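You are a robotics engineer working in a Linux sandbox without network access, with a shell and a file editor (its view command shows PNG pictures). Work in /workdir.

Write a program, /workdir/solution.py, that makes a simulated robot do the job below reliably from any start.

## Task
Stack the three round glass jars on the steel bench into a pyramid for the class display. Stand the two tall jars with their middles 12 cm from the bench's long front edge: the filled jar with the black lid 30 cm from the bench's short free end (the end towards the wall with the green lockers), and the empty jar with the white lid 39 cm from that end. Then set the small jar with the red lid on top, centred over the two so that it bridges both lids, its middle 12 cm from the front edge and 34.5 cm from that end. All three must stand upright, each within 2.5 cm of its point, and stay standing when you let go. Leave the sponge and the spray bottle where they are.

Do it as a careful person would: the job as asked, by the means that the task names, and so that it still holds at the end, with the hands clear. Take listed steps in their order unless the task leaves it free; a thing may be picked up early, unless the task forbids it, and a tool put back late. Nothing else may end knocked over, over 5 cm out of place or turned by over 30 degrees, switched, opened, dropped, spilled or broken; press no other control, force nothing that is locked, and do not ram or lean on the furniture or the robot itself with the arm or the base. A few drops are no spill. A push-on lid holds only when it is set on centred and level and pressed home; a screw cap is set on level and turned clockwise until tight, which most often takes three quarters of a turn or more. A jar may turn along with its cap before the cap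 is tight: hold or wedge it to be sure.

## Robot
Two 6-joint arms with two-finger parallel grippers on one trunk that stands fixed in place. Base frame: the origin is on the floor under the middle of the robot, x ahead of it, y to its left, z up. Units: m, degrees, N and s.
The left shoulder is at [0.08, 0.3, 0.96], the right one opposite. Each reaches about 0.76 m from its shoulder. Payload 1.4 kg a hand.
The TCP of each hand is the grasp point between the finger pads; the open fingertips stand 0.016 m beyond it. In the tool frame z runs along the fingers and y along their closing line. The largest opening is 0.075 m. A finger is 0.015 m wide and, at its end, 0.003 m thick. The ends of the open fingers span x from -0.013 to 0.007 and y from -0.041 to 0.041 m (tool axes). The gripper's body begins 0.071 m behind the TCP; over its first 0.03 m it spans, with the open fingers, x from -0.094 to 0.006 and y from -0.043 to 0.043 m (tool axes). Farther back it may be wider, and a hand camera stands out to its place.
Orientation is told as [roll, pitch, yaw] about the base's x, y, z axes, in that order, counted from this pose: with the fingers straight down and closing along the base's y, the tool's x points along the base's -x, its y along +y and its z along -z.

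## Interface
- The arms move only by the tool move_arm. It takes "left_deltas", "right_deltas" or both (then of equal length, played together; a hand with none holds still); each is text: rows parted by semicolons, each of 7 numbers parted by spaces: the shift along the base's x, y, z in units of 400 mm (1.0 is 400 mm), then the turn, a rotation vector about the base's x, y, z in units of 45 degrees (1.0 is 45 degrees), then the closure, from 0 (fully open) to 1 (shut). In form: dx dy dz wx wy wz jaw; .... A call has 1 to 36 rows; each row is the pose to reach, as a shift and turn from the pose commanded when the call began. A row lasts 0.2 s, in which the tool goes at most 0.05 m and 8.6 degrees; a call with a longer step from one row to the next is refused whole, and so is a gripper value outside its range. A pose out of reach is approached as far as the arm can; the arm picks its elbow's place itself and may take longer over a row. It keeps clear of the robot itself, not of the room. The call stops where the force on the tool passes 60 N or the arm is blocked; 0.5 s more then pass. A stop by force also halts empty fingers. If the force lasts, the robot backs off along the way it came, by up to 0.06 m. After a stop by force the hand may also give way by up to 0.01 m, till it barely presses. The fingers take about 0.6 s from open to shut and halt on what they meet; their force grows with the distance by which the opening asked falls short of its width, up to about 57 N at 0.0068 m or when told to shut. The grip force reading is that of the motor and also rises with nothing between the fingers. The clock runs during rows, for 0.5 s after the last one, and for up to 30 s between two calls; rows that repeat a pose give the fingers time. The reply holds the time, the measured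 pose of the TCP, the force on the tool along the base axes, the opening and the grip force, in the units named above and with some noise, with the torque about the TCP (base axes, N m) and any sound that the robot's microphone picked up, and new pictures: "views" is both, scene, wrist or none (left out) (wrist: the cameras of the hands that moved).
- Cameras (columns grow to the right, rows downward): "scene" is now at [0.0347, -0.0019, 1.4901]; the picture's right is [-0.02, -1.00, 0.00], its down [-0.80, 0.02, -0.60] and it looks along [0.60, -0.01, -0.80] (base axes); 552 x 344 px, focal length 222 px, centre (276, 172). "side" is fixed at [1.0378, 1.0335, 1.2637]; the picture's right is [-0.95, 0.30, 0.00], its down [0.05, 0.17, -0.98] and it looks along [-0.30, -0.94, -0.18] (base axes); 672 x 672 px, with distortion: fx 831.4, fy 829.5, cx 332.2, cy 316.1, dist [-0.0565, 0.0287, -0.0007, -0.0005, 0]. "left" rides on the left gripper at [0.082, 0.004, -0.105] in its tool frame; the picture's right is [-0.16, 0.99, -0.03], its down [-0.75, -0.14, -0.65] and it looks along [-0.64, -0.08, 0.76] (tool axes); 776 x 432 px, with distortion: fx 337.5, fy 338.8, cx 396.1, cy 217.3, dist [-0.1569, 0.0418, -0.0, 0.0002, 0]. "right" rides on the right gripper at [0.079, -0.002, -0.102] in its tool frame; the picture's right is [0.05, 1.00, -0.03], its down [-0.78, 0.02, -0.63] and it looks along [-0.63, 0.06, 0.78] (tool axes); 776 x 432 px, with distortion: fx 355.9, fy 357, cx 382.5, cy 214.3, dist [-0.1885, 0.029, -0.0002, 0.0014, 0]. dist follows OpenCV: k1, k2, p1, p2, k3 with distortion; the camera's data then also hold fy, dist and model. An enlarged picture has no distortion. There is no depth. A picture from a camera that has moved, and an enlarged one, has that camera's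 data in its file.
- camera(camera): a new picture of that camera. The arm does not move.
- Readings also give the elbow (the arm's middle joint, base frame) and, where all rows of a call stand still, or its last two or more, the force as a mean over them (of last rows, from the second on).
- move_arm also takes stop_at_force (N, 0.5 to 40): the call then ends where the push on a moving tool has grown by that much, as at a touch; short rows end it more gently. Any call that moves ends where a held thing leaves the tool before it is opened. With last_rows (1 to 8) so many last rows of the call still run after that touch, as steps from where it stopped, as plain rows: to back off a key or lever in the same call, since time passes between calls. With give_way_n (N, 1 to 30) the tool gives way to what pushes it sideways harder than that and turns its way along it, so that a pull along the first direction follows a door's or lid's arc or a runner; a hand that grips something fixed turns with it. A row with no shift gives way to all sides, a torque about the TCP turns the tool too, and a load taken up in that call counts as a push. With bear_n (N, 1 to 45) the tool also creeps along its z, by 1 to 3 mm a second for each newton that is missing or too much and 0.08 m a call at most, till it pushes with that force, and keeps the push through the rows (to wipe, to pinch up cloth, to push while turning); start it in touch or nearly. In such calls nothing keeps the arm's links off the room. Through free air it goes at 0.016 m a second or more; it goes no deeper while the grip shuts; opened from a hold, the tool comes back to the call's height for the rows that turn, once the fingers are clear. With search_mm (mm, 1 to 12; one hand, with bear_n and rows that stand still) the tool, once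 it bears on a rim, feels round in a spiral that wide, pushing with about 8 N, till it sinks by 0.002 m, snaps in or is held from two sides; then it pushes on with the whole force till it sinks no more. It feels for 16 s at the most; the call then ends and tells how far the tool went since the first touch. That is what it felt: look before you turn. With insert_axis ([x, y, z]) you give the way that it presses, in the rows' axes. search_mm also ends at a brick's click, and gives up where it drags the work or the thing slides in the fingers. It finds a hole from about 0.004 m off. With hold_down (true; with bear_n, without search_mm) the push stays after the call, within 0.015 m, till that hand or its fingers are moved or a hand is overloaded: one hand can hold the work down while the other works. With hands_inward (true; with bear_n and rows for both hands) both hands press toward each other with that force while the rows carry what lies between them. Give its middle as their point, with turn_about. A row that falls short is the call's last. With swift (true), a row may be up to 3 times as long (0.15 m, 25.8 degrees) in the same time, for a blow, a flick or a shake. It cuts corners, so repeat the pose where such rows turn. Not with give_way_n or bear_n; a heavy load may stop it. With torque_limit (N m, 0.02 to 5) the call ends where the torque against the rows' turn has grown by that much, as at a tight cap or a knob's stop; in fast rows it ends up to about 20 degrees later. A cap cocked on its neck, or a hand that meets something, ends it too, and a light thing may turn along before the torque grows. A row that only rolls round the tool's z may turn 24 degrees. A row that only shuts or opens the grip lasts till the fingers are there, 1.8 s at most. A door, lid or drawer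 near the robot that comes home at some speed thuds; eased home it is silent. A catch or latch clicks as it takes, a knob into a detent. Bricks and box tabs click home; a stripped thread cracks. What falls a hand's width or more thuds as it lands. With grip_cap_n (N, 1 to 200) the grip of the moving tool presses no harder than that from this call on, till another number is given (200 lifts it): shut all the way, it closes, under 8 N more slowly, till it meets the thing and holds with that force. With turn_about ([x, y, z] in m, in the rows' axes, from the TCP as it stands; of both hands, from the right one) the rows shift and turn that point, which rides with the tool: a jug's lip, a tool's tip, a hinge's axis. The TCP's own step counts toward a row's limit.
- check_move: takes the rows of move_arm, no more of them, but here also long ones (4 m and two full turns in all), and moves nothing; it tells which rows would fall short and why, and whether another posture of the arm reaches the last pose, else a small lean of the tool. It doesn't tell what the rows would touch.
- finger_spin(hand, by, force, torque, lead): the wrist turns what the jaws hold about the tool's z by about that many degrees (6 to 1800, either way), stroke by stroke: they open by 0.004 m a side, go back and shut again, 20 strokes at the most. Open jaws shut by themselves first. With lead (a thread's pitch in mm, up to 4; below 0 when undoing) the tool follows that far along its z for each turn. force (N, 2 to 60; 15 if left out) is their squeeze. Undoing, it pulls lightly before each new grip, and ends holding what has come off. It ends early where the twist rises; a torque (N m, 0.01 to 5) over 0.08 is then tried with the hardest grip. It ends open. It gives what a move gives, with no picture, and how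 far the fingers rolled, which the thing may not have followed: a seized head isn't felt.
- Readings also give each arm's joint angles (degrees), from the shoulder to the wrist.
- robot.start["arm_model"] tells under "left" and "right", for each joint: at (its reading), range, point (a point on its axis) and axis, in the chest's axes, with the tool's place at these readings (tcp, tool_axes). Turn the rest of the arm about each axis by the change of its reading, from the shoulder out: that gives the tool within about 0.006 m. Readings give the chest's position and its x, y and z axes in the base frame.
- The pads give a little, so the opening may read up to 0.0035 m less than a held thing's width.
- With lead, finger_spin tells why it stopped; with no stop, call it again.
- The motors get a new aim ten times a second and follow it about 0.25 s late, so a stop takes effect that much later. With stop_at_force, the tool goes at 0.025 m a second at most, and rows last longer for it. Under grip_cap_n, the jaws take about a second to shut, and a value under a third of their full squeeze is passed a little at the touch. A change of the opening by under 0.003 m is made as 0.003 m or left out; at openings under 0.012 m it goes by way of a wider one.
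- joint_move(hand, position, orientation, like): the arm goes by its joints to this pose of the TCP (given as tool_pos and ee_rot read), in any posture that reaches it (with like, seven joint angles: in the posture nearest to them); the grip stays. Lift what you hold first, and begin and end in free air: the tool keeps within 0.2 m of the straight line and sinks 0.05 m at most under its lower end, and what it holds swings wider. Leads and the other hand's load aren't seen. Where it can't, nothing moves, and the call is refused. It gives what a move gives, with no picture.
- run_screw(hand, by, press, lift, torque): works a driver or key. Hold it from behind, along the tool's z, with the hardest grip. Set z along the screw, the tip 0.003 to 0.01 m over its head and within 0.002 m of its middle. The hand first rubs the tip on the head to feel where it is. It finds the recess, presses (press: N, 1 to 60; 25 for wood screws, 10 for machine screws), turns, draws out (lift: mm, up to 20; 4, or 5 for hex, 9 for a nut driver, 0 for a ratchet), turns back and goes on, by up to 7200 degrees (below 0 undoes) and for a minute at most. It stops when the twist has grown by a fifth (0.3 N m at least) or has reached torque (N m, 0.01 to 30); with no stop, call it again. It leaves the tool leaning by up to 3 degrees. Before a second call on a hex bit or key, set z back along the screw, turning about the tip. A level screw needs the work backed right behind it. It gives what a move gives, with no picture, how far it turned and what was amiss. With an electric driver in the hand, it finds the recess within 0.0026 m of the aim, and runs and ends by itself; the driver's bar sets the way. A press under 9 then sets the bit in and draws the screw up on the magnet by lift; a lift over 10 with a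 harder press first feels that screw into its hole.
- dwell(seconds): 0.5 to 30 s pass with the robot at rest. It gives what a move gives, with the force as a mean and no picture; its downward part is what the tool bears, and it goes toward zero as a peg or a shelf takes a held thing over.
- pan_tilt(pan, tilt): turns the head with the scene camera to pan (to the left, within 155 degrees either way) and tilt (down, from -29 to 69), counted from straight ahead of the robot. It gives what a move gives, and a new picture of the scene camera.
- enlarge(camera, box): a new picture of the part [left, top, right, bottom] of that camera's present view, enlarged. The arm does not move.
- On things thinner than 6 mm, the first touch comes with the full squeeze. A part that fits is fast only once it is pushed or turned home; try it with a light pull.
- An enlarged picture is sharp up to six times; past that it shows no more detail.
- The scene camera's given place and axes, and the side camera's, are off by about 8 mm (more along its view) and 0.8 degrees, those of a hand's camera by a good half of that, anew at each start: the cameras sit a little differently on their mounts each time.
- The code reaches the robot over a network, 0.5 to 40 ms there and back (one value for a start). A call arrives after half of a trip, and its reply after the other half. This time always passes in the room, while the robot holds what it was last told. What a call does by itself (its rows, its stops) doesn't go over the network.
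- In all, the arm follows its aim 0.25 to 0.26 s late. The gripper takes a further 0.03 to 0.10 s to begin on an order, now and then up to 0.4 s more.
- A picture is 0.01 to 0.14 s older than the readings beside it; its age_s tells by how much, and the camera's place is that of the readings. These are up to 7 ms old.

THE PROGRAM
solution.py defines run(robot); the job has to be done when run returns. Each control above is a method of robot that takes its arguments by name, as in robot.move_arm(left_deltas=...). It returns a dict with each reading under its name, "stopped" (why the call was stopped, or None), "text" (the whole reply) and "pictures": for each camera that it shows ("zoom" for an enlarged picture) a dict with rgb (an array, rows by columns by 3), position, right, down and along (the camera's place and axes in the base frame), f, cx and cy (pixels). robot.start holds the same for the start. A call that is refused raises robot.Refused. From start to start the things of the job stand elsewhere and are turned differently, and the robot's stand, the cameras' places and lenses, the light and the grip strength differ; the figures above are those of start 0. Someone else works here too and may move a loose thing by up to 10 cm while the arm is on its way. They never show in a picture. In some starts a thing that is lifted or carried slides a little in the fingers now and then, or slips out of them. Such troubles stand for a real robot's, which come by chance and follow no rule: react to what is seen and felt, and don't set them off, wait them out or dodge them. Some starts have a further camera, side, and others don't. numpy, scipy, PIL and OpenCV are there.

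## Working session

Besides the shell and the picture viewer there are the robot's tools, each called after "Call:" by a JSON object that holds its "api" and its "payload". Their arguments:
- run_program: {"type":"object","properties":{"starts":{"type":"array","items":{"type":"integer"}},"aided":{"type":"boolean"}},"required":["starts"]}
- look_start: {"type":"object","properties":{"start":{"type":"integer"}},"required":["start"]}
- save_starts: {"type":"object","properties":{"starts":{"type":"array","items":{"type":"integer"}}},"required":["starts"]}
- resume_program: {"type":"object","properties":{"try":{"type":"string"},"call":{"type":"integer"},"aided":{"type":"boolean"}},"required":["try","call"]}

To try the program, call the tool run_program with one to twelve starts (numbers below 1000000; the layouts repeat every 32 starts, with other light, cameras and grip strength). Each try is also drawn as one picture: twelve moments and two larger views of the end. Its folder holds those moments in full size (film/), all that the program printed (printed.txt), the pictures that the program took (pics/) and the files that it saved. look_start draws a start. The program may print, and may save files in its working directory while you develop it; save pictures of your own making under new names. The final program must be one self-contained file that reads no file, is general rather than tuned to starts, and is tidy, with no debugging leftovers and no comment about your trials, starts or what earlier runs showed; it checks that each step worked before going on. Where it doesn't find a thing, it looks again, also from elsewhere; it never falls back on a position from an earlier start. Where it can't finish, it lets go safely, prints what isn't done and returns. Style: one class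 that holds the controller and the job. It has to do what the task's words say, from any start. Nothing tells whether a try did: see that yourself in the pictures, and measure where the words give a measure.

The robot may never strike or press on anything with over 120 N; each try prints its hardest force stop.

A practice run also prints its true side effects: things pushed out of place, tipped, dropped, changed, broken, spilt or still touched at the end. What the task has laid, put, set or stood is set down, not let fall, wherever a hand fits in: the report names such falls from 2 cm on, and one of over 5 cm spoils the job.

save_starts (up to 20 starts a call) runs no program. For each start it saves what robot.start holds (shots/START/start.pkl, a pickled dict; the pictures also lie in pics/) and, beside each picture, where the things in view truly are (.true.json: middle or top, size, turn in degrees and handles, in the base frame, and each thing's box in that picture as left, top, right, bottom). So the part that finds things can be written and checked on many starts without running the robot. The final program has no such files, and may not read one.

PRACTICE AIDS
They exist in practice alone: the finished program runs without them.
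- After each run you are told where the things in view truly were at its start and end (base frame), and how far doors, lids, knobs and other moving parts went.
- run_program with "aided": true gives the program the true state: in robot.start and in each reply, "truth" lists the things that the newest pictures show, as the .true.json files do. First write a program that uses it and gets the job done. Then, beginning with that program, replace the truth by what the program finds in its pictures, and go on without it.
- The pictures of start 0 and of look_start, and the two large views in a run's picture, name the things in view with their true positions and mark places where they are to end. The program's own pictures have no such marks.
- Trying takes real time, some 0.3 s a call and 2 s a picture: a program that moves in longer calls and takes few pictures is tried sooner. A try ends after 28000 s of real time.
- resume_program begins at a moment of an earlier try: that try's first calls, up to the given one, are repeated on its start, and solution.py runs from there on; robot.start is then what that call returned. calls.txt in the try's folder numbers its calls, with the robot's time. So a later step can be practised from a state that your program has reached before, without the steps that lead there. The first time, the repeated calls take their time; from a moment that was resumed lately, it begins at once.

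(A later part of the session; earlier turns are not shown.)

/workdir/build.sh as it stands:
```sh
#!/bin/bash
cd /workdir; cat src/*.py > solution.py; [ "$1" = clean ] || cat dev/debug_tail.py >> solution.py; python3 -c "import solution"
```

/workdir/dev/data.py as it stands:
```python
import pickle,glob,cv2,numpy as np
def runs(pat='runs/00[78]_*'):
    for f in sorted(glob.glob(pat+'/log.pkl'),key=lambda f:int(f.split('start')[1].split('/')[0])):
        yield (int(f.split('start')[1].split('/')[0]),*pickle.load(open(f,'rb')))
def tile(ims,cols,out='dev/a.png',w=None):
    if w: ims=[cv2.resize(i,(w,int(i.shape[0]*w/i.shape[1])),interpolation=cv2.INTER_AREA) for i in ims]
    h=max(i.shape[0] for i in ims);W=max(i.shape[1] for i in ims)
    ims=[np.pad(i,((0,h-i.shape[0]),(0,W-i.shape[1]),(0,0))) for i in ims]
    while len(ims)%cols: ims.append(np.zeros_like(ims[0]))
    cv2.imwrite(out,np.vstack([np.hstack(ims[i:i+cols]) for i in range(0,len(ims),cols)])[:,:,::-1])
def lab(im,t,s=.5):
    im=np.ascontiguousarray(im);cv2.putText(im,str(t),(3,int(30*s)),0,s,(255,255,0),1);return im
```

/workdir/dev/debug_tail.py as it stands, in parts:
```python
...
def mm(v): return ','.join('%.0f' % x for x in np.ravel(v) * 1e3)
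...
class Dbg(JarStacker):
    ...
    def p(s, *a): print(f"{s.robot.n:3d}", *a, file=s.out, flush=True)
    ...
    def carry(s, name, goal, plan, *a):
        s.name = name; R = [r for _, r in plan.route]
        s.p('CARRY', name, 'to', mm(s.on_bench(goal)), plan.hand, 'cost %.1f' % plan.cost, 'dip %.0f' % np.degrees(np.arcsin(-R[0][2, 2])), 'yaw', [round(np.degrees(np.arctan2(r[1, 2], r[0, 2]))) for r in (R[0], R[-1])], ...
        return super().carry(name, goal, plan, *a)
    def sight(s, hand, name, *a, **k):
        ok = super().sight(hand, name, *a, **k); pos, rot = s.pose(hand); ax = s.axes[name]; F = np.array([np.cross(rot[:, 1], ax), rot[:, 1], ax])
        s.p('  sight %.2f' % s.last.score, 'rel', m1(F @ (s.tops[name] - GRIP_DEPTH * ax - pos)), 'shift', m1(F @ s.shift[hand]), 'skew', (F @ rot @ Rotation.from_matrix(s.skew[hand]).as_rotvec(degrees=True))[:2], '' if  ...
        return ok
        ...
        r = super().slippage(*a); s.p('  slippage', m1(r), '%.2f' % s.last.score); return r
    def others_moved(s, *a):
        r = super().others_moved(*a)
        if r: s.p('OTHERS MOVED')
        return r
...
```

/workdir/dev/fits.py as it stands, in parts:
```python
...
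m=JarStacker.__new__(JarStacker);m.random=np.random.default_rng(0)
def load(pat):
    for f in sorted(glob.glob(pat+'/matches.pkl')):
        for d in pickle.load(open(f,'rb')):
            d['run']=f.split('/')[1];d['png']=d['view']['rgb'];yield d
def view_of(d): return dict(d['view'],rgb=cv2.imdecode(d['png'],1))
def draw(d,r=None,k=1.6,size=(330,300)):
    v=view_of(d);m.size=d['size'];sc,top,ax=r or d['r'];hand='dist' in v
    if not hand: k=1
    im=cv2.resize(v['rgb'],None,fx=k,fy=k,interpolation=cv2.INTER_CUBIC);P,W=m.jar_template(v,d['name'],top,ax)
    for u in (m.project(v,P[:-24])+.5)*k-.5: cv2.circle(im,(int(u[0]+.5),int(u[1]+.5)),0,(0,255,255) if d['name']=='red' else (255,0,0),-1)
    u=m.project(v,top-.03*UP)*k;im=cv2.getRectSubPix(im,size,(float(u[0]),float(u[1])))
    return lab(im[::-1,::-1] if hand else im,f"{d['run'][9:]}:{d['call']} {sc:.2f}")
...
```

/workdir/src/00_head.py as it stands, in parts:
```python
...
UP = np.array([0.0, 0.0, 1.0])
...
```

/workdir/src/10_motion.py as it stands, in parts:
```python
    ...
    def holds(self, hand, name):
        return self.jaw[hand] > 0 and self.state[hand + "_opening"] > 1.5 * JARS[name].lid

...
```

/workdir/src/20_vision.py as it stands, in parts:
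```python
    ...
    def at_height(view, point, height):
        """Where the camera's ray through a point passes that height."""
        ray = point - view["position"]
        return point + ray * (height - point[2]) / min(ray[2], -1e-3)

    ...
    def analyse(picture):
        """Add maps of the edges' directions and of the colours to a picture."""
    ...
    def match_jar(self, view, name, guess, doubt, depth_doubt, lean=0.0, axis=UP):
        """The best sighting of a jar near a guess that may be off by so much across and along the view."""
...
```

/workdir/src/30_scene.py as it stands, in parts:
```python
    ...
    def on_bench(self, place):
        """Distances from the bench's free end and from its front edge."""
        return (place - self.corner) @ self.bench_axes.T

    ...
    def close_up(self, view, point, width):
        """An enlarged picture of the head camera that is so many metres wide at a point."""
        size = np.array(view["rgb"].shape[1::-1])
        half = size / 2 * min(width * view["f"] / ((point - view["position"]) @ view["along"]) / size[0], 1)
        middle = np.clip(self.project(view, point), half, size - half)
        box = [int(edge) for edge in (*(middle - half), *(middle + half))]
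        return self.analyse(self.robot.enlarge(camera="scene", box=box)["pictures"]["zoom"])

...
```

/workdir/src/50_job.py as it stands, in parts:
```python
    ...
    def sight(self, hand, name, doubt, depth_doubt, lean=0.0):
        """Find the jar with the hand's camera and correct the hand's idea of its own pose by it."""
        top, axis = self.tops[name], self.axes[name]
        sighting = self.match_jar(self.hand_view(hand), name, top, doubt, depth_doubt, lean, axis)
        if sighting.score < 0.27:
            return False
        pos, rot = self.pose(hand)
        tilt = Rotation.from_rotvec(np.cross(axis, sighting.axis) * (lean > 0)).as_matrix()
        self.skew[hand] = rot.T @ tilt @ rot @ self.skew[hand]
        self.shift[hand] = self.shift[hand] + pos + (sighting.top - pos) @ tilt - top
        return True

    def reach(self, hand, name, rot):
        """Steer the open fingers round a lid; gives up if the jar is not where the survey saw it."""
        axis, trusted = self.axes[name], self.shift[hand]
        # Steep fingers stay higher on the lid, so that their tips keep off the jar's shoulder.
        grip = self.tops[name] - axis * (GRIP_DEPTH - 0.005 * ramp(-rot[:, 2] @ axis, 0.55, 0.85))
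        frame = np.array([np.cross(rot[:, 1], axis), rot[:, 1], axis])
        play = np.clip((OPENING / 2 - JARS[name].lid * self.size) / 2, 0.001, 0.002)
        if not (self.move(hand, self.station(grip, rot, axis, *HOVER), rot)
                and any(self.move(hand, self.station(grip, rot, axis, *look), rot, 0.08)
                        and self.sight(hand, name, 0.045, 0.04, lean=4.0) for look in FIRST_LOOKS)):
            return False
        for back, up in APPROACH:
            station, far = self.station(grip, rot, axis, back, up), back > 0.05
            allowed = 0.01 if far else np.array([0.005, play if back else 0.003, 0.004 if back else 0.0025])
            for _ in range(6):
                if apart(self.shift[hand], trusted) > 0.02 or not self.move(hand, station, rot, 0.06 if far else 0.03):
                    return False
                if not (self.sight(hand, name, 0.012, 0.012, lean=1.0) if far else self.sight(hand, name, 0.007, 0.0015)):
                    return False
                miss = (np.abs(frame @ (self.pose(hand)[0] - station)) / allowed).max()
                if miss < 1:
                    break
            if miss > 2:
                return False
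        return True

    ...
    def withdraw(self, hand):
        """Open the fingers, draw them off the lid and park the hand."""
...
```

```bash
cd /workdir && awk '$1>=53 && $1<=135' runs/013_start11/dbg.txt | grep -v zoom | cut -c1-150; awk '$1>=175 && $1<=193' runs/013_start11/dbg.txt | grep -v zoom | cut -c1-150; cat dev/fits.py
```

```text
 53 SURVEY t70 size 1.018 black 302,120 red 537,154 white 485,261 clutter 3
 53 CARRY red to 624,127 left cost 8.7 dip 26 yaw [-18, -12] via 580,141
 56   fingers 0.55 -1.3,-2.2,-0.3
 56   sight 0.31 rel 100.9,37.9,-99.6 shift -8.0,35.8,-40.2 skew [1.  2.1] 
 63 SURVEY t86 size 1.018 black 301,120 red 537,154 white 485,261 clutter 3
 63 CARRY white to 395,120 left cost 2.9 dip 10 yaw [-30, -48] via 485,261
 66   fingers 0.62 -0.9,-2.5,-0.6
 66   sight 0.41 rel 122.9,-0.4,-57.7 shift -3.1,31.5,-39.1 skew [0.7 5.4] 
 68   sight 0.49 rel 69.1,0.1,-18.0 shift -2.8,31.2,-37.2 skew [-0.1  5.6] 
 70   sight 0.30 rel 32.4,0.8,7.8 shift -6.7,29.2,-31.0 skew [-0.1  5.6] 
 72   sight 0.38 rel 36.6,0.1,2.6 shift -6.8,31.7,-33.8 skew [-0.1  5.6] 
 74   sight 0.29 rel 17.6,-0.5,2.5 shift -10.1,27.1,-32.3 skew [-0.1  5.6] 
 76   sight 0.28 rel -2.2,-1.6,0.8 shift -12.3,23.9,-29.3 skew [-0.1  5.6] 
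 78   send err 3,0,-0 z 101 load 0.0 felt 0.3 open 70.7 jar-tcp 1,2,30 xy 719,-11 foot 0 h 111 
 79   send err -0,-1,-1 z 103 load 1.3 felt 1.4 open 70.7 jar-tcp 2,2,28 xy 719,-12 foot 0 h 111 
 80   send err -3,-0,-12 z 119 load 1.3 felt 2.4 open 70.7 jar-tcp 5,3,27 xy 717,-10 foot 12 h 114 
 81   send err 1,0,15 z 147 load 2.4 felt 2.5 open 70.7 jar-tcp 6,-1,26 xy 722,-14 foot 41 h 112 
 82   send err 0,-1,10 z 142 load 2.5 felt 2.2 open 70.7 jar-tcp 7,3,26 xy 722,-12 foot 37 h 111 
 83   send err -1,0,-1 z 131 load 2.2 felt 2.7 open 70.7 jar-tcp 5,1,26 xy 719,-12 foot 25 h 112 
 84   send err -0,-1,2 z 133 load 2.2 felt 2.5 open 70.7 jar-tcp -16,-2,39 xy 540,36 foot 37 h 115 
 85   slippage 0.0 0.13
 86   send err -1,-0,-1 z 107 load 2.2 felt 2.6 open 70.7 jar-tcp -16,-1,39 xy 541,36 foot 11 h 115 
 87   send err 1,0,2 z 95 load 2.2 felt 2.2 open 70.7 jar-tcp -16,-2,39 xy 543,36 foot -1 h 115 
 88   send err 2,-1,7 z 94 load 2.2 felt 1.8 open 70.7 jar-tcp -15,-2,40 xy 544,34 foot 0 h 114 
 89   send err 3,-1,12 z 94 load 2.2 felt 1.3 open 70.7 jar-tcp -15,-3,41 xy 546,34 foot -1 h 116 
 90   send err 0,-1,2 z 95 load 2.2 felt 2.0 open 70.7 jar-tcp -15,-0,39 xy 543,36 foot -1 h 115 
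 91   send err 0,0,0 z 94 load 0.0 felt 0.4 open 70.7 jar-tcp -15,-0,40 xy 543,36 foot -1 h 115 
 92   send err 0,0,0 z 94 load 0.0 felt 0.4 open 74.9 jar-tcp -16,-1,36 xy 542,35 foot 0 h 110 
 93   send err -1,-0,4 z 109 load 0.0 felt -0.1 open 74.9 jar-tcp 4,-24,21 xy 540,36 foot 0 h 110 
 99 SURVEY t132 size 1.018 black 301,120 red 537,154 white 382,109 clutter 3
 99 CARRY white to 395,120 left cost 7.2 dip 10 yaw [-78, -54] via 432,124
102   sight 0.48 rel 113.4,3.4,-55.0 shift -20.7,12.6,-21.7 skew [-4.7  3.3] 
104   sight 0.36 rel 65.3,5.5,-26.5 shift -23.1,18.7,-27.1 skew [-4.7  2.1] 
106   sight 0.27 rel 35.0,-0.1,-0.5 shift -23.1,18.6,-27.1 skew [-4.7  2.1] LOST
113 SURVEY t155 size 1.018 black 301,120 red 537,154 white 382,109 clutter 3
113 CARRY white to 395,120 left cost 7.2 dip 10 yaw [-78, -54] via 432,124
116   sight 0.46 rel 111.2,-0.6,-58.2 shift -21.9,17.2,-23.4 skew [-5.1  1.8] 
118   sight 0.49 rel 68.4,2.5,-24.6 shift -22.9,19.8,-27.6 skew [-4.9  1. ] 
120   sight 0.34 rel 35.7,1.7,0.8 shift -22.7,20.7,-30.3 skew [-4.9  1. ] 
122   sight 0.37 rel 36.3,1.6,4.0 shift -22.9,22.5,-28.9 skew [-4.9  1. ] 
124   sight 0.30 rel 35.4,1.3,1.8 shift -23.8,22.8,-28.9 skew [-4.9  1. ] 
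126   sight 0.36 rel 36.0,-0.6,-2.2 shift -22.6,23.3,-28.9 skew [-4.9  1. ] 
128   sight 0.19 rel 20.2,-1.0,1.7 shift -22.7,23.3,-28.9 skew [-4.9  1. ] LOST
135 SURVEY t184 size 1.018 black 301,120 red 537,154 white 382,110 clutter 3
135 CARRY white to 395,120 left cost 7.2 dip 10 yaw [-78, -54] via 432,125
175 SURVEY t237 size 1.018 black 301,120 red 537,154 white 382,110 clutter 3
175 CARRY white to 395,120 left cost 7.2 dip 10 yaw [-78, -54] via 432,125
178   sight 0.47 rel 110.5,-5.8,-53.7 shift -22.2,17.9,-23.3 skew [-4.6  1.9] 
180   sight 0.45 rel 66.1,2.6,-25.0 shift -22.8,19.6,-27.6 skew [-4.8  1. ] 
182   sight 0.33 rel 34.8,2.3,0.2 shift -23.3,21.0,-30.4 skew [-4.9  1. ] 
184   sight 0.39 rel 35.7,3.4,3.6 shift -24.4,23.7,-29.1 skew [-5.   1.1] 
186   sight 0.34 rel 38.2,1.6,2.5 shift -25.2,25.6,-29.2 skew [-5.3  1.2] 
188   sight 0.34 rel 41.1,1.5,-0.2 shift -29.6,30.0,-30.8 skew [-6.4  1.6] 
190   sight 0.30 rel 60.8,5.7,-1.6 shift -41.0,51.5,-32.5 skew [-11.5   3.9] 
192   sight 0.01 rel 61.2,-4.8,1.2 shift -40.8,52.0,-32.5 skew [-11.5   3.9] LOST
import sys;sys.path.insert(0,'dev')
from data import *
exec(''.join(open(f).read() for f in sorted(glob.glob('src/*.py'))))
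m=JarStacker.__new__(JarStacker);m.random=np.random.default_rng(0)
def load(pat):
    for f in sorted(glob.glob(pat+'/matches.pkl')):
        for d in pickle.load(open(f,'rb')):
            d['run']=f.split('/')[1];d['png']=d['view']['rgb'];yield d
def view_of(d): return dict(d['view'],rgb=cv2.imdecode(d['png'],1))
def draw(d,r=None,k=1.6,size=(330,300)):
    v=view_of(d);m.size=d['size'];sc,top,ax=r or d['r'];hand='dist' in v
    if not hand: k=1
    im=cv2.resize(v['rgb'],None,fx=k,fy=k,interpolation=cv2.INTER_CUBIC);P,W=m.jar_template(v,d['name'],top,ax)
    for u in (m.project(v,P[:-24])+.5)*k-.5: cv2.circle(im,(int(u[0]+.5),int(u[1]+.5)),0,(0,255,255) if d['name']=='red' else (255,0,0),-1)
    u=m.project(v,top-.03*UP)*k;im=cv2.getRectSubPix(im,size,(float(u[0]),float(u[1])))
    return lab(im[::-1,::-1] if hand else im,f"{d['run'][9:]}:{d['call']} {sc:.2f}")
if __name__=='__main__':
    D=[d for d in load(sys.argv[1]) if eval(sys.argv[2],dict(d,hand='dist' in d['view'],score=d['r'][0]))]
    D=sorted(D,key=lambda d:d['r'][0])[:int(sys.argv[3])];tile([draw(d) for d in D],min(5,len(D)))
```

```bash
cd /workdir && awk '$1>=60 && $1<=122' runs/013_start3/dbg.txt | grep -v zoom | cut -c1-110; python3 dev/fits.py 'runs/013*' "hand and name=='white' and a[0]<0.02 and (call<190) and score>0.1" 10
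```

```text
 60 SURVEY t80 size 1.004 black 299,122 red 550,128 white 461,269 clutter 3
 60 CARRY white to 393,120 left cost 1.0 dip 26 yaw [-6, -30] via 461,269
 63   fingers 0.55 3.0,4.5,-1.5
 63   sight 0.39 rel 143.3,13.0,-48.0 shift 33.1,12.6,10.9 skew [-0.2  2.7] 
 70 SURVEY t96 size 1.004 black 299,122 red 550,128 white 461,269 clutter 3
 70 CARRY white to 393,120 left cost 1.5 dip 18 yaw [-6, -30] via 461,269
 73   fingers 0.55 3.0,4.5,-1.5
 73   sight 0.42 rel 89.0,-2.0,-60.7 shift 11.5,8.9,8.7 skew [0.7 2.1] 
 80 SURVEY t111 size 1.004 black 299,122 red 550,128 white 461,269 clutter 3
 80 CARRY white to 393,120 left cost 1.2 dip 22 yaw [-6, -30] via 461,269
 83   fingers 0.55 3.0,4.5,-1.5
 83   sight 0.44 rel 111.1,2.4,-59.7 shift 12.5,9.8,8.7 skew [0.5 1.3] 
 85   fingers 0.62 2.8,3.9,-1.3
 85   sight 0.49 rel 73.0,-2.4,-22.1 shift 17.5,6.9,7.7 skew [2.1 0.4] 
 87   sight 0.36 rel 36.4,0.5,-1.0 shift 18.4,6.3,8.7 skew [2.1 0.4] 
 89   sight 0.34 rel 21.1,2.9,-2.2 shift 19.8,9.1,7.1 skew [2.1 0.4] 
 91   sight 0.33 rel 19.5,-2.5,0.4 shift 20.0,6.4,8.2 skew [2.1 0.4] 
 93   sight 0.30 rel 18.9,-3.1,1.2 shift 18.7,3.2,8.6 skew [2.1 0.4] 
 95   sight 0.30 rel 18.7,-0.7,-0.3 shift 18.2,3.3,8.7 skew [2.1 0.4] 
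 97   sight 0.32 rel 0.6,-0.2,-4.0 shift 18.4,3.6,5.6 skew [2.1 0.4] 
 99   sight 0.33 rel -1.2,-0.8,-3.6 shift 18.2,3.0,5.4 skew [2.1 0.4] 
101   sight 0.21 rel 1.2,1.4,2.7 shift 18.2,3.0,5.4 skew [2.1 0.4] LOST
108 SURVEY t142 size 1.004 black 299,122 red 550,128 white 458,272 clutter 3
108 CARRY white to 393,120 left cost 1.3 dip 22 yaw [-6, -30] via 458,272
111   sight 0.46 rel 110.3,0.7,-60.1 shift 11.1,9.4,8.7 skew [0.6 1.5] 
113   sight 0.48 rel 66.8,-0.6,-24.8 shift 9.7,9.4,5.6 skew [ 0.7 -0.1] 
115   sight 0.47 rel 36.0,-1.0,-1.0 shift 9.5,8.6,5.5 skew [ 0.7 -0.1] 
117   sight 0.47 rel 35.5,-0.6,-1.1 shift 8.7,7.1,5.5 skew [ 0.7 -0.1] 
119   sight 0.40 rel 20.3,0.8,0.5 shift 9.6,8.2,5.2 skew [ 0.7 -0.1] 
121   sight 0.42 rel -1.1,-0.4,-1.0 shift 8.5,8.0,5.0 skew [ 0.7 -0.1] 
```

View /workdir/dev/a.png

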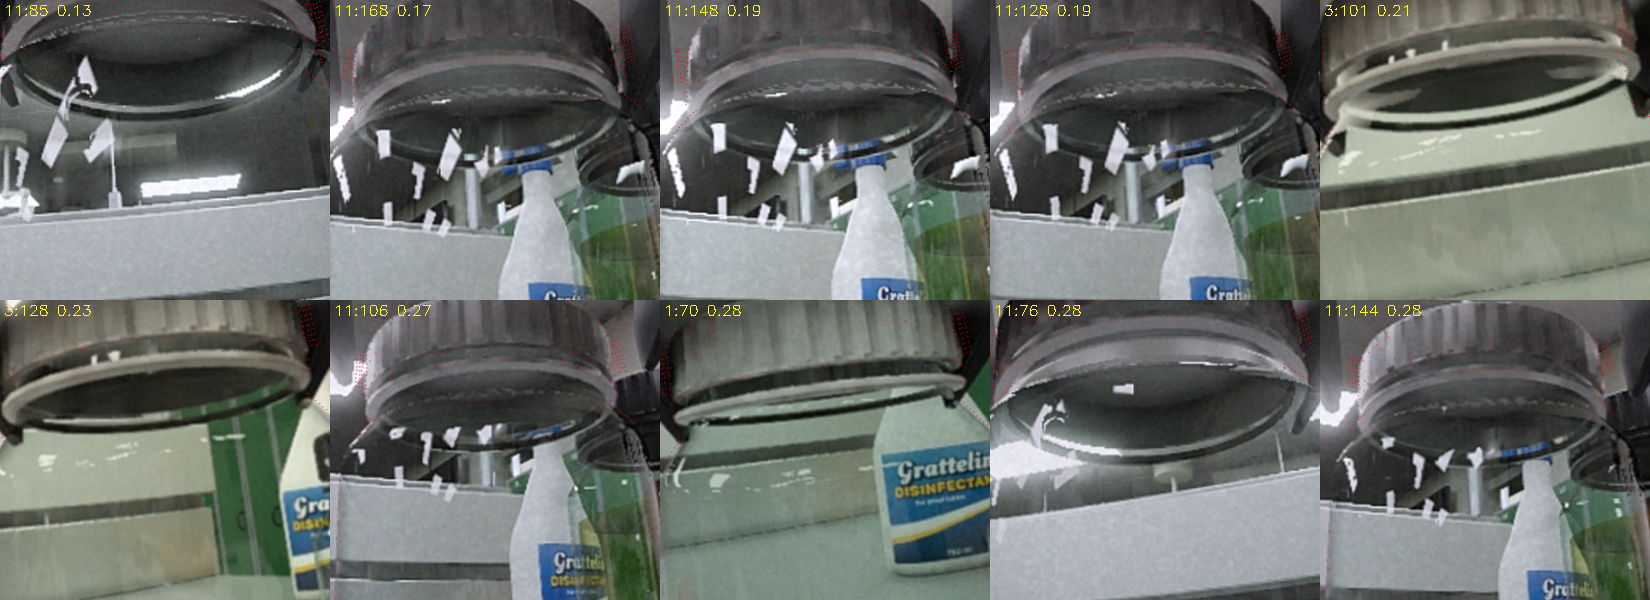

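```bash
cd /workdir && sed -i 's/def draw(d,r=None,k=1.6,size=(330,300))/def draw(d,r=None,k=1.25,size=(400,260))/; s/u=m.project(v,top-.03\*UP)\*k/u=m.project(v,top-(.015 if hand else .03)*UP)*k/; s/min(5,len(D))/min(4,len(D))/; s/cv2.circle(im,(int(u\[0\]+.5),int(u\[1\]+.5)),0,/cv2.circle(im,(int(u[0]+.5),int(u[1]+.5)),1,/; s/for u in (m.project(v,P\[:-24\])+.5)/for u in (m.project(v,P[:-24][:-54:2])+.5)/' dev/fits.py && python3 dev/fits.py 'runs/013*' "hand and name=='white' and (run[9:],call) in [('11',85),('11',128),('11',106),('11',76),('3',101),('3',99),('3',93),('3',128)]" 8; sed -i "s/d\['run'\]\[9:\]/d['run'][1:3]+'_'+d['run'][9:]/" dev/fits.py
```

```text
(no output)
```

View /workdir/dev/a.png

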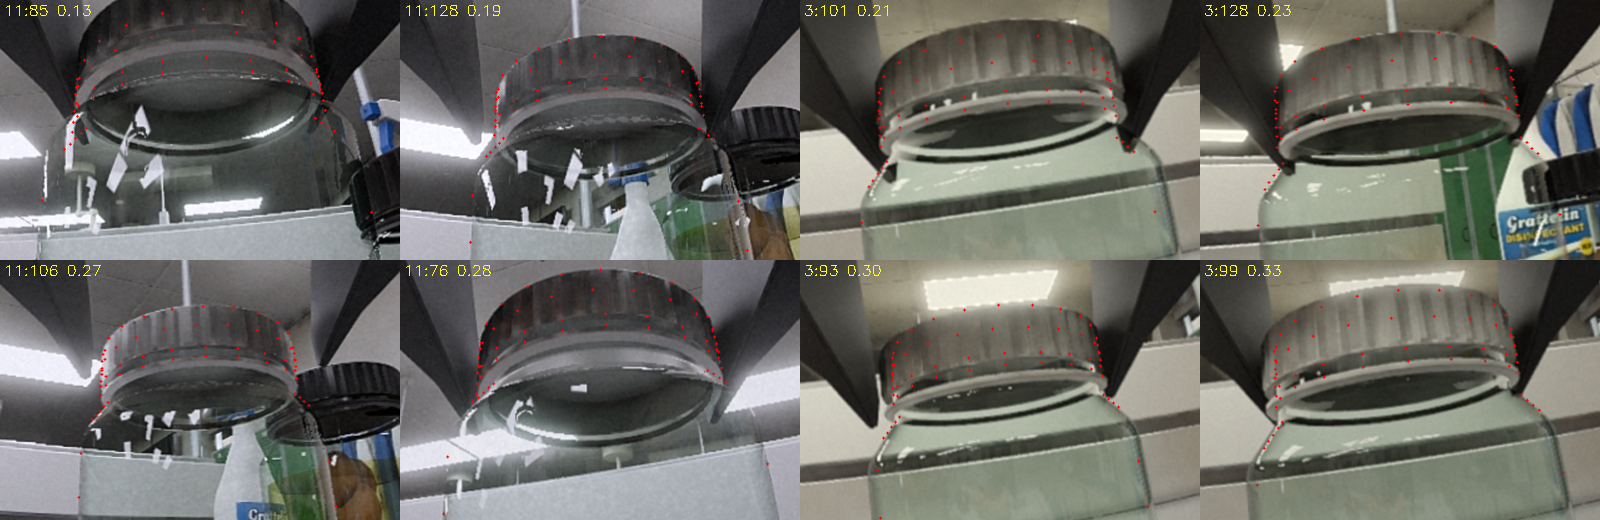

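```bash
cd /workdir && python3 - <<'E'
import sys; sys.path.insert(0,'dev'); from ed import sub
sub('50','self.skew[hand] = rot.T @ tilt @ rot @ self.skew[hand]','self.skew[hand] = Rotation.from_matrix(rot.T @ tilt @ rot @ self.skew[hand]).as_matrix()')
sub('20','''            points = np.vstack([points, patch])
''','''            # Close by, the hand's shadow falls on the jar, so no colour counts against it.
            colour = np.maximum(colour, 0 if np.linalg.norm(eye) < 0.22 else -1)
            points = np.vstack([points, patch])
''')
E
cat > dev/t_near.py <<'E'
import sys;sys.path.insert(0,'dev')
from fits import *
import collections
R=collections.defaultdict(list);bad=[]
for d in load(sys.argv[1]):
    if 'dist' not in d['view'] or d['a'][0]>0.013 or (d['run']=='013_start11' and d['call']>183): continue
    v=m.analyse(view_of(d));m.size=d['size']
    r=m.match_jar(v,d['name'],d['guess'],.013,*d['a'][1:])
    f=max(m.match_jar(v,d['name'],d['guess']+s*.06*v['right'],.013,*d['a'][1:]).score for s in(-1,1))
    e=np.linalg.norm(r.top-d['r'][1]);R[d['name'],d['a'][0]].append((r.score,f,e))
    if e>.002: bad.append(f"{d['run']}:{d['call']} {d['name']} {d['r'][0]:.2f}>{r.score:.2f} {np.round((r.top-d['r'][1])*1e3)}")
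for k,v in R.items():
    v=np.array(v);print(k,len(v),'true',np.percentile(v[:,0],[0,5,50]).round(2),'false',np.percentile(v[:,1],[50,95,100]).round(2))
print('\n'.join(bad))
E
time python3 dev/t_near.py 'runs/01[123]*'
```

```text
('black', 0.012) 11 true [0.05 0.06 0.66] false [0.15 0.62 0.63]
('black', 0.007) 39 true [0.44 0.47 0.62] false [0.07 0.13 0.14]
('white', 0.012) 16 true [0.4  0.42 0.48] false [0.26 0.31 0.31]
('white', 0.007) 67 true [0.32 0.35 0.44] false [0.19 0.25 0.3 ]
('red', 0.012) 11 true [0.65 0.67 0.71] false [-0.02  0.01  0.02]
('red', 0.007) 38 true [0.59 0.59 0.66] false [0.03 0.07 0.1 ]
011_start2:52 white 0.39>0.41 [-3.  1. -0.]
011_start5:13 black 0.07>0.07 [ 7.  2. -0.]
011_start5:61 white 0.39>0.43 [-7.  3.  0.]
011_start5:67 white 0.33>0.39 [ 4. -1. -1.]
011_start5:88 white 0.38>0.42 [ 2. -3. -1.]
013_start11:144 white 0.28>0.38 [-0.  0. -3.]
013_start11:168 white 0.17>0.36 [ 2. -4. -1.]
013_start3:89 white 0.34>0.36 [-3. -3.  1.]
013_start3:99 white 0.33>0.36 [-2.  1.  1.]
013_start3:101 white 0.21>0.35 [-4. -2.  2.]
real	1m38.172s
user	2m33.624s
sys	0m0.536s
```

```bash
cd /workdir && python3 - <<'E'
import sys; sys.path.insert(0,'dev'); from ed import sub
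sub('50','if sighting.score < 0.27:\n            return False','if sighting.score < (0.32 if lean else 0.27):\n            return False')
sub('50','self.sight(hand, name, 0.007, 0.0015)','self.sight(hand, name, 0.011, 0.0015)')
sub('dev/debug_tail.py','''    def others_moved(s, *a):''','''    def withdraw(s, hand):
        if s.holds(hand, s.name):
            v = s.close_up(s.view, s.g - .04 * UP, .32); r = s.match_jar(v, s.name, s.g, .025, .02)
            s.p('TOUCH %.2f' % r.score, mm(s.on_bench(s.at_height(v, r.top, s.g[2]))))
        super().withdraw(hand)
    def others_moved(s, *a):''')
sub('dev/debug_tail.py','s.name = name; R','s.name = name; s.g = goal; R')
E
cat > dev/sum.sh <<'E'
#!/bin/bash
# compact log of runs
for d in "$@"; do echo "== $d"; grep -hE "SURVEY|CARRY|LOST|stopped|RESET|OTHERS|TOUCH|Error|slippage -?([3-9]|[1-9][0-9])\." $d/dbg.txt | sed -E 's/ size [0-9.]+//; s/ clutter 3//; s/SURVEY/S/; s/CARRY/C/; s/black/b/g; s/white/w/g; s/ red/ r/g; s/ via .*//; s/ shift .*LOST/ LOST/; s/send err .*(foot -?[0-9]+).*stopped/\1 stopped/; s/; the commanded.*//; s/ +/ /g' | cut -c1-100 | head -${N:-24} | paste -sd'|' ; done
E
chmod +x dev/sum.sh; ./build.sh
```

```text
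(no output)
```

Call:
{"api": "run_program", "payload": {"starts": [43,10,15,7,17], "aided": true}}

```text
start 43: the program ran to its end; ended at 501 s after 355 calls; force stops 0; side effects: none; picture: runs/014_start43/film.png
truly, at the start (base frame, m): specimen jar middle [0.591, -0.149, 0.957], turned -140.0 degrees; fluid worktop top [0.747, -0.096, 0.901], turned -140.0 degrees; screw-top jar middle [0.715, -0.013, 0.956], turned 48.0 degrees; specimen jar middle [0.687, 0.103, 0.937], turned 131.0 degrees; sponge middle [0.361, -0.156, 0.918]; disinfectant bottle middle [0.567, -0.361, 1.039], turned -120.0 degrees; second disinfectant bottle trigger middle [0.585, -0.329, 1.131], turned to -0.0 degrees (shut 0.0, open 20.0)
truly, at the end (base frame, m): specimen jar middle [0.48, -0.032, 0.957], turned -135.0 degrees; fluid worktop top [0.747, -0.096, 0.901], turned -140.0 degrees; screw-top jar middle [0.715, -0.013, 0.956], turned 48.0 degrees; specimen jar middle [0.687, 0.103, 0.937], turned 131.0 degrees; sponge middle [0.361, -0.156, 0.918]; disinfectant bottle middle [0.567, -0.361, 1.039], turned -120.0 degrees; second disinfectant bottle trigger middle [0.585, -0.329, 1.131], turned to -0.0 degrees (shut 0.0, open 20.0)
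truly, parts that move: second disinfectant bottle trigger turns from 0 (shut) to 20 (open) degrees: -0 at the start, -0 to -0 on the way, -0 at the end
Not done: the jar with the white lid is not seen standing at its point.
Not done: the jar with the red lid is not seen standing at its point.

start 10: the program ran to its end; ended at 153 s after 118 calls; force stops 0; side effects: none; picture: runs/014_start10/film.png
truly, at the start (base frame, m): specimen jar middle [0.722, 0.095, 0.959], turned 9.0 degrees; fluid worktop top [0.769, 0.167, 0.903], turned -85.0 degrees; screw-top jar middle [0.7, 0.208, 0.958], turned -1.0 degrees; specimen jar middle [0.541, 0.284, 0.939], turned 101.0 degrees; sponge middle [0.535, -0.147, 0.92]; fluid cupboard left door middle [0.444, 0.367, 0.492], turned to 0.0 degrees (shut 0.0, open 100.0); lid middle [0.7, 0.208, 1.009], turned -1.0 degrees
truly, at the end (base frame, m): specimen jar middle [0.557, -0.008, 0.959], turned -10.0 degrees; fluid worktop top [0.769, 0.167, 0.903], turned -85.0 degrees; screw-top jar middle [0.558, 0.089, 0.958], turned -19.0 degrees; specimen jar middle [0.552, 0.036, 1.052], turned 89.0 degrees; fluid pump outlet valve middle [0.581, 0.676, 1.127], turned to -0.0 degrees (shut 0.0, open 90.0)
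truly, parts that move: fluid cupboard left door turns from 0 (shut) to 100 (open) degrees: 0 at the start, 0 to 0 on the way, 0 at the end; fluid pump outlet valve turns from 0 (shut) to 90 (open) degrees: -0 at the start, -0 to -0 on the way, -0 at the end; second disinfectant bottle trigger turns from 0 (shut) to 20 (open) degrees: -0 at the start, -0 to -0 on the way, -0 at the end
The pyramid stands.

start 15: the program ran to its end; ended at 192 s after 152 calls; force stops 0; side effects: none; picture: runs/014_start15/film.png
truly, at the start (base frame, m): specimen jar middle [0.684, -0.003, 0.925], turned -165.0 degrees; fluid worktop top [0.761, 0.139, 0.871], turned -86.0 degrees; screw-top jar middle [0.692, 0.144, 0.924], turned -86.0 degrees; specimen jar middle [0.593, 0.172, 0.905], turned 95.0 degrees; sponge middle [0.557, -0.18, 0.887]; lid middle [0.692, 0.144, 0.973], turned -86.0 degrees; wetting fluid bottle middle [0.577, 0.315, 0.594], turned -88.0 degrees; phenoxy mix bottle middle [0.604, 0.148, 0.594], turned -131.0 degrees; wetting fluid bottle middle [0.603, 0.468, 0.594], turned -125.0 degrees; fluid cupboard left door middle [0.377, 0.344, 0.473], turned to 19.7 degrees (shut 0.0, open 100.0); fluid pump outlet valve middle [0.591, 0.635, 1.087], turned to -0.0 degrees (shut 0.0, open 90.0); disinfectant bottle middle [0.825, -0.203, 1.003], turned -94.0 degrees; phenoxy mix bottle middle [0.641, -0.082, 0.594], turned -105.0 degrees
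truly, at the end (base frame, m): specimen jar middle [0.554, -0.019, 0.925], turned -158.0 degrees; fluid worktop top [0.761, 0.139, 0.871], turned -86.0 degrees; screw-top jar middle [0.55, 0.082, 0.924], turned -111.0 degrees; specimen jar middle [0.549, 0.024, 1.014], turned 90.0 degrees; fluid pump outlet valve middle [0.591, 0.635, 1.087], turned to -0.0 degrees (shut 0.0, open 90.0)
truly, parts that move: fluid cupboard left door turns from 0 (shut) to 100 (open) degrees: 19.7 at the start, 19.7 to 19.7 on the way, 19.7 at the end; fluid pump outlet valve turns from 0 (shut) to 90 (open) degrees: -0 at the start, -0 to -0 on the way, -0 at the end; second disinfectant bottle trigger turns from 0 (shut) to 20 (open) degrees: -0 at the start, -0 to -0 on the way, -0 at the end
The pyramid stands.

start 7: the program ran to its end; ended at 170 s after 129 calls; force stops 0; side effects: none; picture: runs/014_start7/film.png
truly, at the start (base frame, m): specimen jar middle [0.634, -0.002, 0.941], turned 84.0 degrees; fluid worktop top [0.703, 0.13, 0.886], turned -87.0 degrees; screw-top jar middle [0.652, 0.158, 0.94], turned -178.0 degrees; specimen jar middle [0.519, 0.251, 0.921], turned 164.0 degrees; sponge middle [0.576, -0.187, 0.902]; lid middle [0.652, 0.158, 0.99], turned -178.0 degrees; fluid cupboard left door middle [0.392, 0.339, 0.481], turned to 0.0 degrees (shut 0.0, open 100.0)
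truly, at the end (base frame, m): specimen jar middle [0.493, -0.023, 0.941], turned 91.0 degrees; fluid worktop top [0.703, 0.13, 0.886], turned -87.0 degrees; screw-top jar middle [0.486, 0.07, 0.94], turned 172.0 degrees; specimen jar middle [0.484, 0.018, 1.032], turned 152.0 degrees; fluid pump outlet valve middle [0.538, 0.638, 1.106], turned to -0.0 degrees (shut 0.0, open 90.0); lid middle [0.486, 0.07, 0.99], turned 172.0 degrees
truly, parts that move: fluid cupboard left door turns from 0 (shut) to 100 (open) degrees: 0 at the start, 0 to 0 on the way, 0 at the end; fluid pump outlet valve turns from 0 (shut) to 90 (open) degrees: -0 at the start, -0 to -0 on the way, -0 at the end; second disinfectant bottle trigger turns from 0 (shut) to 20 (open) degrees: -0 at the start, -0 to -0 on the way, -0 at the end
The pyramid stands.

start 17: the program ran to its end; ended at 194 s after 151 calls; force stops 0; side effects: none; picture: runs/014_start17/film.png
truly, at the start (base frame, m): specimen jar middle [0.661, -0.031, 0.929], turned 176.0 degrees; fluid worktop top [0.721, 0.084, 0.874], turned -94.0 degrees; screw-top jar middle [0.673, 0.085, 0.928], turned 179.0 degrees; specimen jar middle [0.569, 0.177, 0.909], turned -42.0 degrees; sponge middle [0.472, -0.23, 0.89]; lid middle [0.673, 0.085, 0.978], turned 179.0 degrees; fluid cupboard left door middle [0.434, 0.326, 0.469], turned to 0.0 degrees (shut 0.0, open 100.0); disinfectant bottle middle [0.741, -0.245, 1.009], turned -145.0 degrees
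truly, at the end (base frame, m): specimen jar middle [0.491, -0.056, 0.929], turned 173.0 degrees; fluid worktop top [0.721, 0.084, 0.874], turned -94.0 degrees; screw-top jar middle [0.505, 0.034, 0.928], turned 166.0 degrees; specimen jar middle [0.506, -0.01, 1.02], turned -48.0 degrees; sponge middle [0.472, -0.23, 0.89]; fluid pump outlet valve middle [0.613, 0.607, 1.094], turned to -0.0 degrees (shut 0.0, open 90.0)
truly, parts that move: fluid cupboard left door turns from 0 (shut) to 100 (open) degrees: 0 at the start, 0 to 0 on the way, 0 at the end; fluid pump outlet valve turns from 0 (shut) to 90 (open) degrees: -0 at the start, -0 to -0 on the way, -0 at the end; second disinfectant bottle trigger turns from 0 (shut) to 20 (open) degrees: -0 at the start, -0 to -0 on the way, -0 at the end
The pyramid stands.
```

```bash
cd /workdir && N=20 dev/sum.sh runs/014*; awk '$1>=50 && $1<=100' runs/014_start43/dbg.txt | grep -E "sight|send" | cut -c1-100 | head -20;  python3 - <<'E'
import sys,re;sys.path.insert(0,'dev')
from fits import *
T={(f.split('/')[1],int(l.split()[0])) for f in glob.glob('runs/014*/dbg.txt') for l in open(f) if 'TOUCH' in l}
tile([draw(d,size=(260,240)) for d in load('runs/014*') if (d['run'],d['call']) in T],6)
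E
```

```text
== runs/014_start10
 8 S t9 b 386,291 r 590,130 w 500,280| 8 C b to 298,120 left cost 1.5 dip 14 yaw [-6, -24]| 11 sight 0.29 rel 109.6,0.3,-58.2 LOST| 34 TOUCH 0.17 298,92| 42 S t62 b 299,119 r 590,130 w 499,280| 42 C w to 393,120 left cost 1.0 dip 26 yaw [0, -18]| 76 TOUCH 0.15 388,83| 84 S t109 b 299,119 r 590,130 w 394,123| 84 C r to 347,121 left cost 1.3 dip 30 yaw [-6, -18]|110 TOUCH 0.07 345,112|118 S t153 b 299,119 r 341,117^ w 394,128
== runs/014_start15
 8 S t9 b 306,250 r 488,170 w 453,267| 8 C b to 298,120 right cost 0.8 dip 18 yaw [24, 30]| 39 TOUCH 0.12 283,93| 47 S t66 b 299,118 r 488,170 w 453,267| 47 C w to 393,120 left cost 2.1 dip 22 yaw [18, -6]| 80 TOUCH 0.14 371,81| 88 S t113 b 299,118 r 488,170 w 399,118| 88 C r to 349,118 left cost 1.1 dip 34 yaw [-30, -30]|106 foot 0 stopped in row 5 (left hand): the held thing left the tool|115 S t146 b 299,118 r 491,178 w 399,118|115 C r to 349,118 left cost 1.0 dip 38 yaw [-24, -24]|144 TOUCH 0.14 345,114|152 S t191 b 299,118 r 342,114^ w 400,120
== runs/014_start17
 8 S t9 b 332,286 r 532,182 w 447,289| 8 C b to 298,120 right cost 0.4 dip 30 yaw [30, 30]| 26 foot 0 stopped in row 6 (right hand): the held thing left the tool| 36 S t49 b 321,237 r 532,182 w 447,289| 36 C b to 298,120 right cost 0.2 dip 38 yaw [30, 30]| 58 TOUCH 0.17 302,120| 66 S t89 b 298,121 r 532,182 w 447,289| 66 C w to 392,120 left cost 0.6 dip 34 yaw [-12, -24]| 76 S t104 b 298,121 r 532,182 w 447,289| 76 C w to 392,120 left cost 0.6 dip 30 yaw [-12, -24]|109 TOUCH 0.15 382,92|117 S t151 b 298,121 r 532,182 w 389,125|117 C r to 343,123 left cost 1.1 dip 38 yaw [-24, -30]|143 TOUCH 0.09 346,134|151 S t194 b 298,121 r 343,134^ w 388,129
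== runs/014_start43
 12 S t9 b 306,286 r 537,154 w 486,261| 12 C b to 298,120 right cost 0.3 dip 38 yaw [18, 24]| 37 TOUCH 0.16 298,127| 45 S t56 b 297,124 r 537,154 w 486,261| 45 C w to 391,120 left cost 3.2 dip 10 yaw [-30, -48]| 55 S t72 b 297,124 r 537,154 w 486,261| 55 C w to 391,120 left cost 3.2 dip 10 yaw [-30, -48]| 65 S t88 b 297,124 r 537,154 w 486,261| 65 C w to 391,120 left cost 1.6 dip 14 yaw [-36, -48]| 68 sight 0.31 rel 109.6,0.9,-59.3 LOST| 70 sight 0.23 rel 150.0,0.9,-55.5 LOST| 72 sight 0.31 rel 91.0,1.6,-32.9 LOST| 79 S t108 b 297,124 r 537,154 w 486,261| 79 C w to 391,120 left cost 1.6 dip 14 yaw [-36, -48]| 82 sight 0.32 rel 110.1,1.0,-57.2 LOST| 84 sight 0.23 rel 151.6,2.3,-53.1 LOST| 86 sight 0.31 rel 92.5,0.9,-33.8 LOST| 93 S t129 b 297,124 r 537,154 w 486,261| 93 C w to 391,120 left cost 1.6 dip 14 yaw [-36, -48]| 96 sight 0.30 rel 109.5,1.7,-56.8 LOST
== runs/014_start7
 8 S t9 b 316,262 r 575,164 w 474,290| 8 C b to 298,120 left cost 0.4 dip 30 yaw [-30, -36]| 13 sight 0.22 rel 67.4,3.2,-18.9 LOST| 21 S t31 b 278,294 r 575,164 w 474,290| 21 C b to 298,120 right cost 0.5 dip 26 yaw [24, 30]| 51 TOUCH 0.13 304,123| 59 S t83 b 302,121 r 575,164 w 474,290| 59 C w to 396,120 left cost 0.5 dip 34 yaw [-12, -24]| 87 TOUCH 0.17 374,95| 95 S t127 b 302,121 r 575,164 w 397,117| 95 C r to 349,119 left cost 1.2 dip 38 yaw [-12, -24]|121 TOUCH 0.11 343,114|129 S t170 b 302,121 r 341,114^ w 395,120
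 58   sight 0.33 rel 62.9,-7.1,-35.0 shift -64.4,18.0,51.0 skew [-2.4 -0.5] 
 68   sight 0.31 rel 109.6,0.9,-59.3 shift -66.0,11.2,51.0 skew [-2.3 -0.5] LOST
 70   sight 0.23 rel 150.0,0.9,-55.5 shift -66.0,11.5,51.0 skew [-2.4 -0.5] LOST
 72   sight 0.31 rel 91.0,1.6,-32.9 shift -66.0,11.2,51.0 skew [-2.3 -0.5] LOST
 82   sight 0.32 rel 110.1,1.0,-57.2 shift -66.0,11.4,51.0 skew [-2.3 -0.5] LOST
 84   sight 0.23 rel 151.6,2.3,-53.1 shift -66.1,11.1,51.0 skew [-2.4 -0.5] LOST
 86   sight 0.31 rel 92.5,0.9,-33.8 shift -66.0,11.4,51.0 skew [-2.3 -0.5] LOST
 96   sight 0.30 rel 109.5,1.7,-56.8 shift -66.0,11.3,51.0 skew [-2.3 -0.5] LOST
 98   sight 0.24 rel 150.5,0.6,-53.6 shift -66.0,11.8,51.0 skew [-2.3 -0.5] LOST
100   sight 0.31 rel 90.6,0.5,-35.1 shift -65.9,11.4,51.0 skew [-2.3 -0.5] LOST
```

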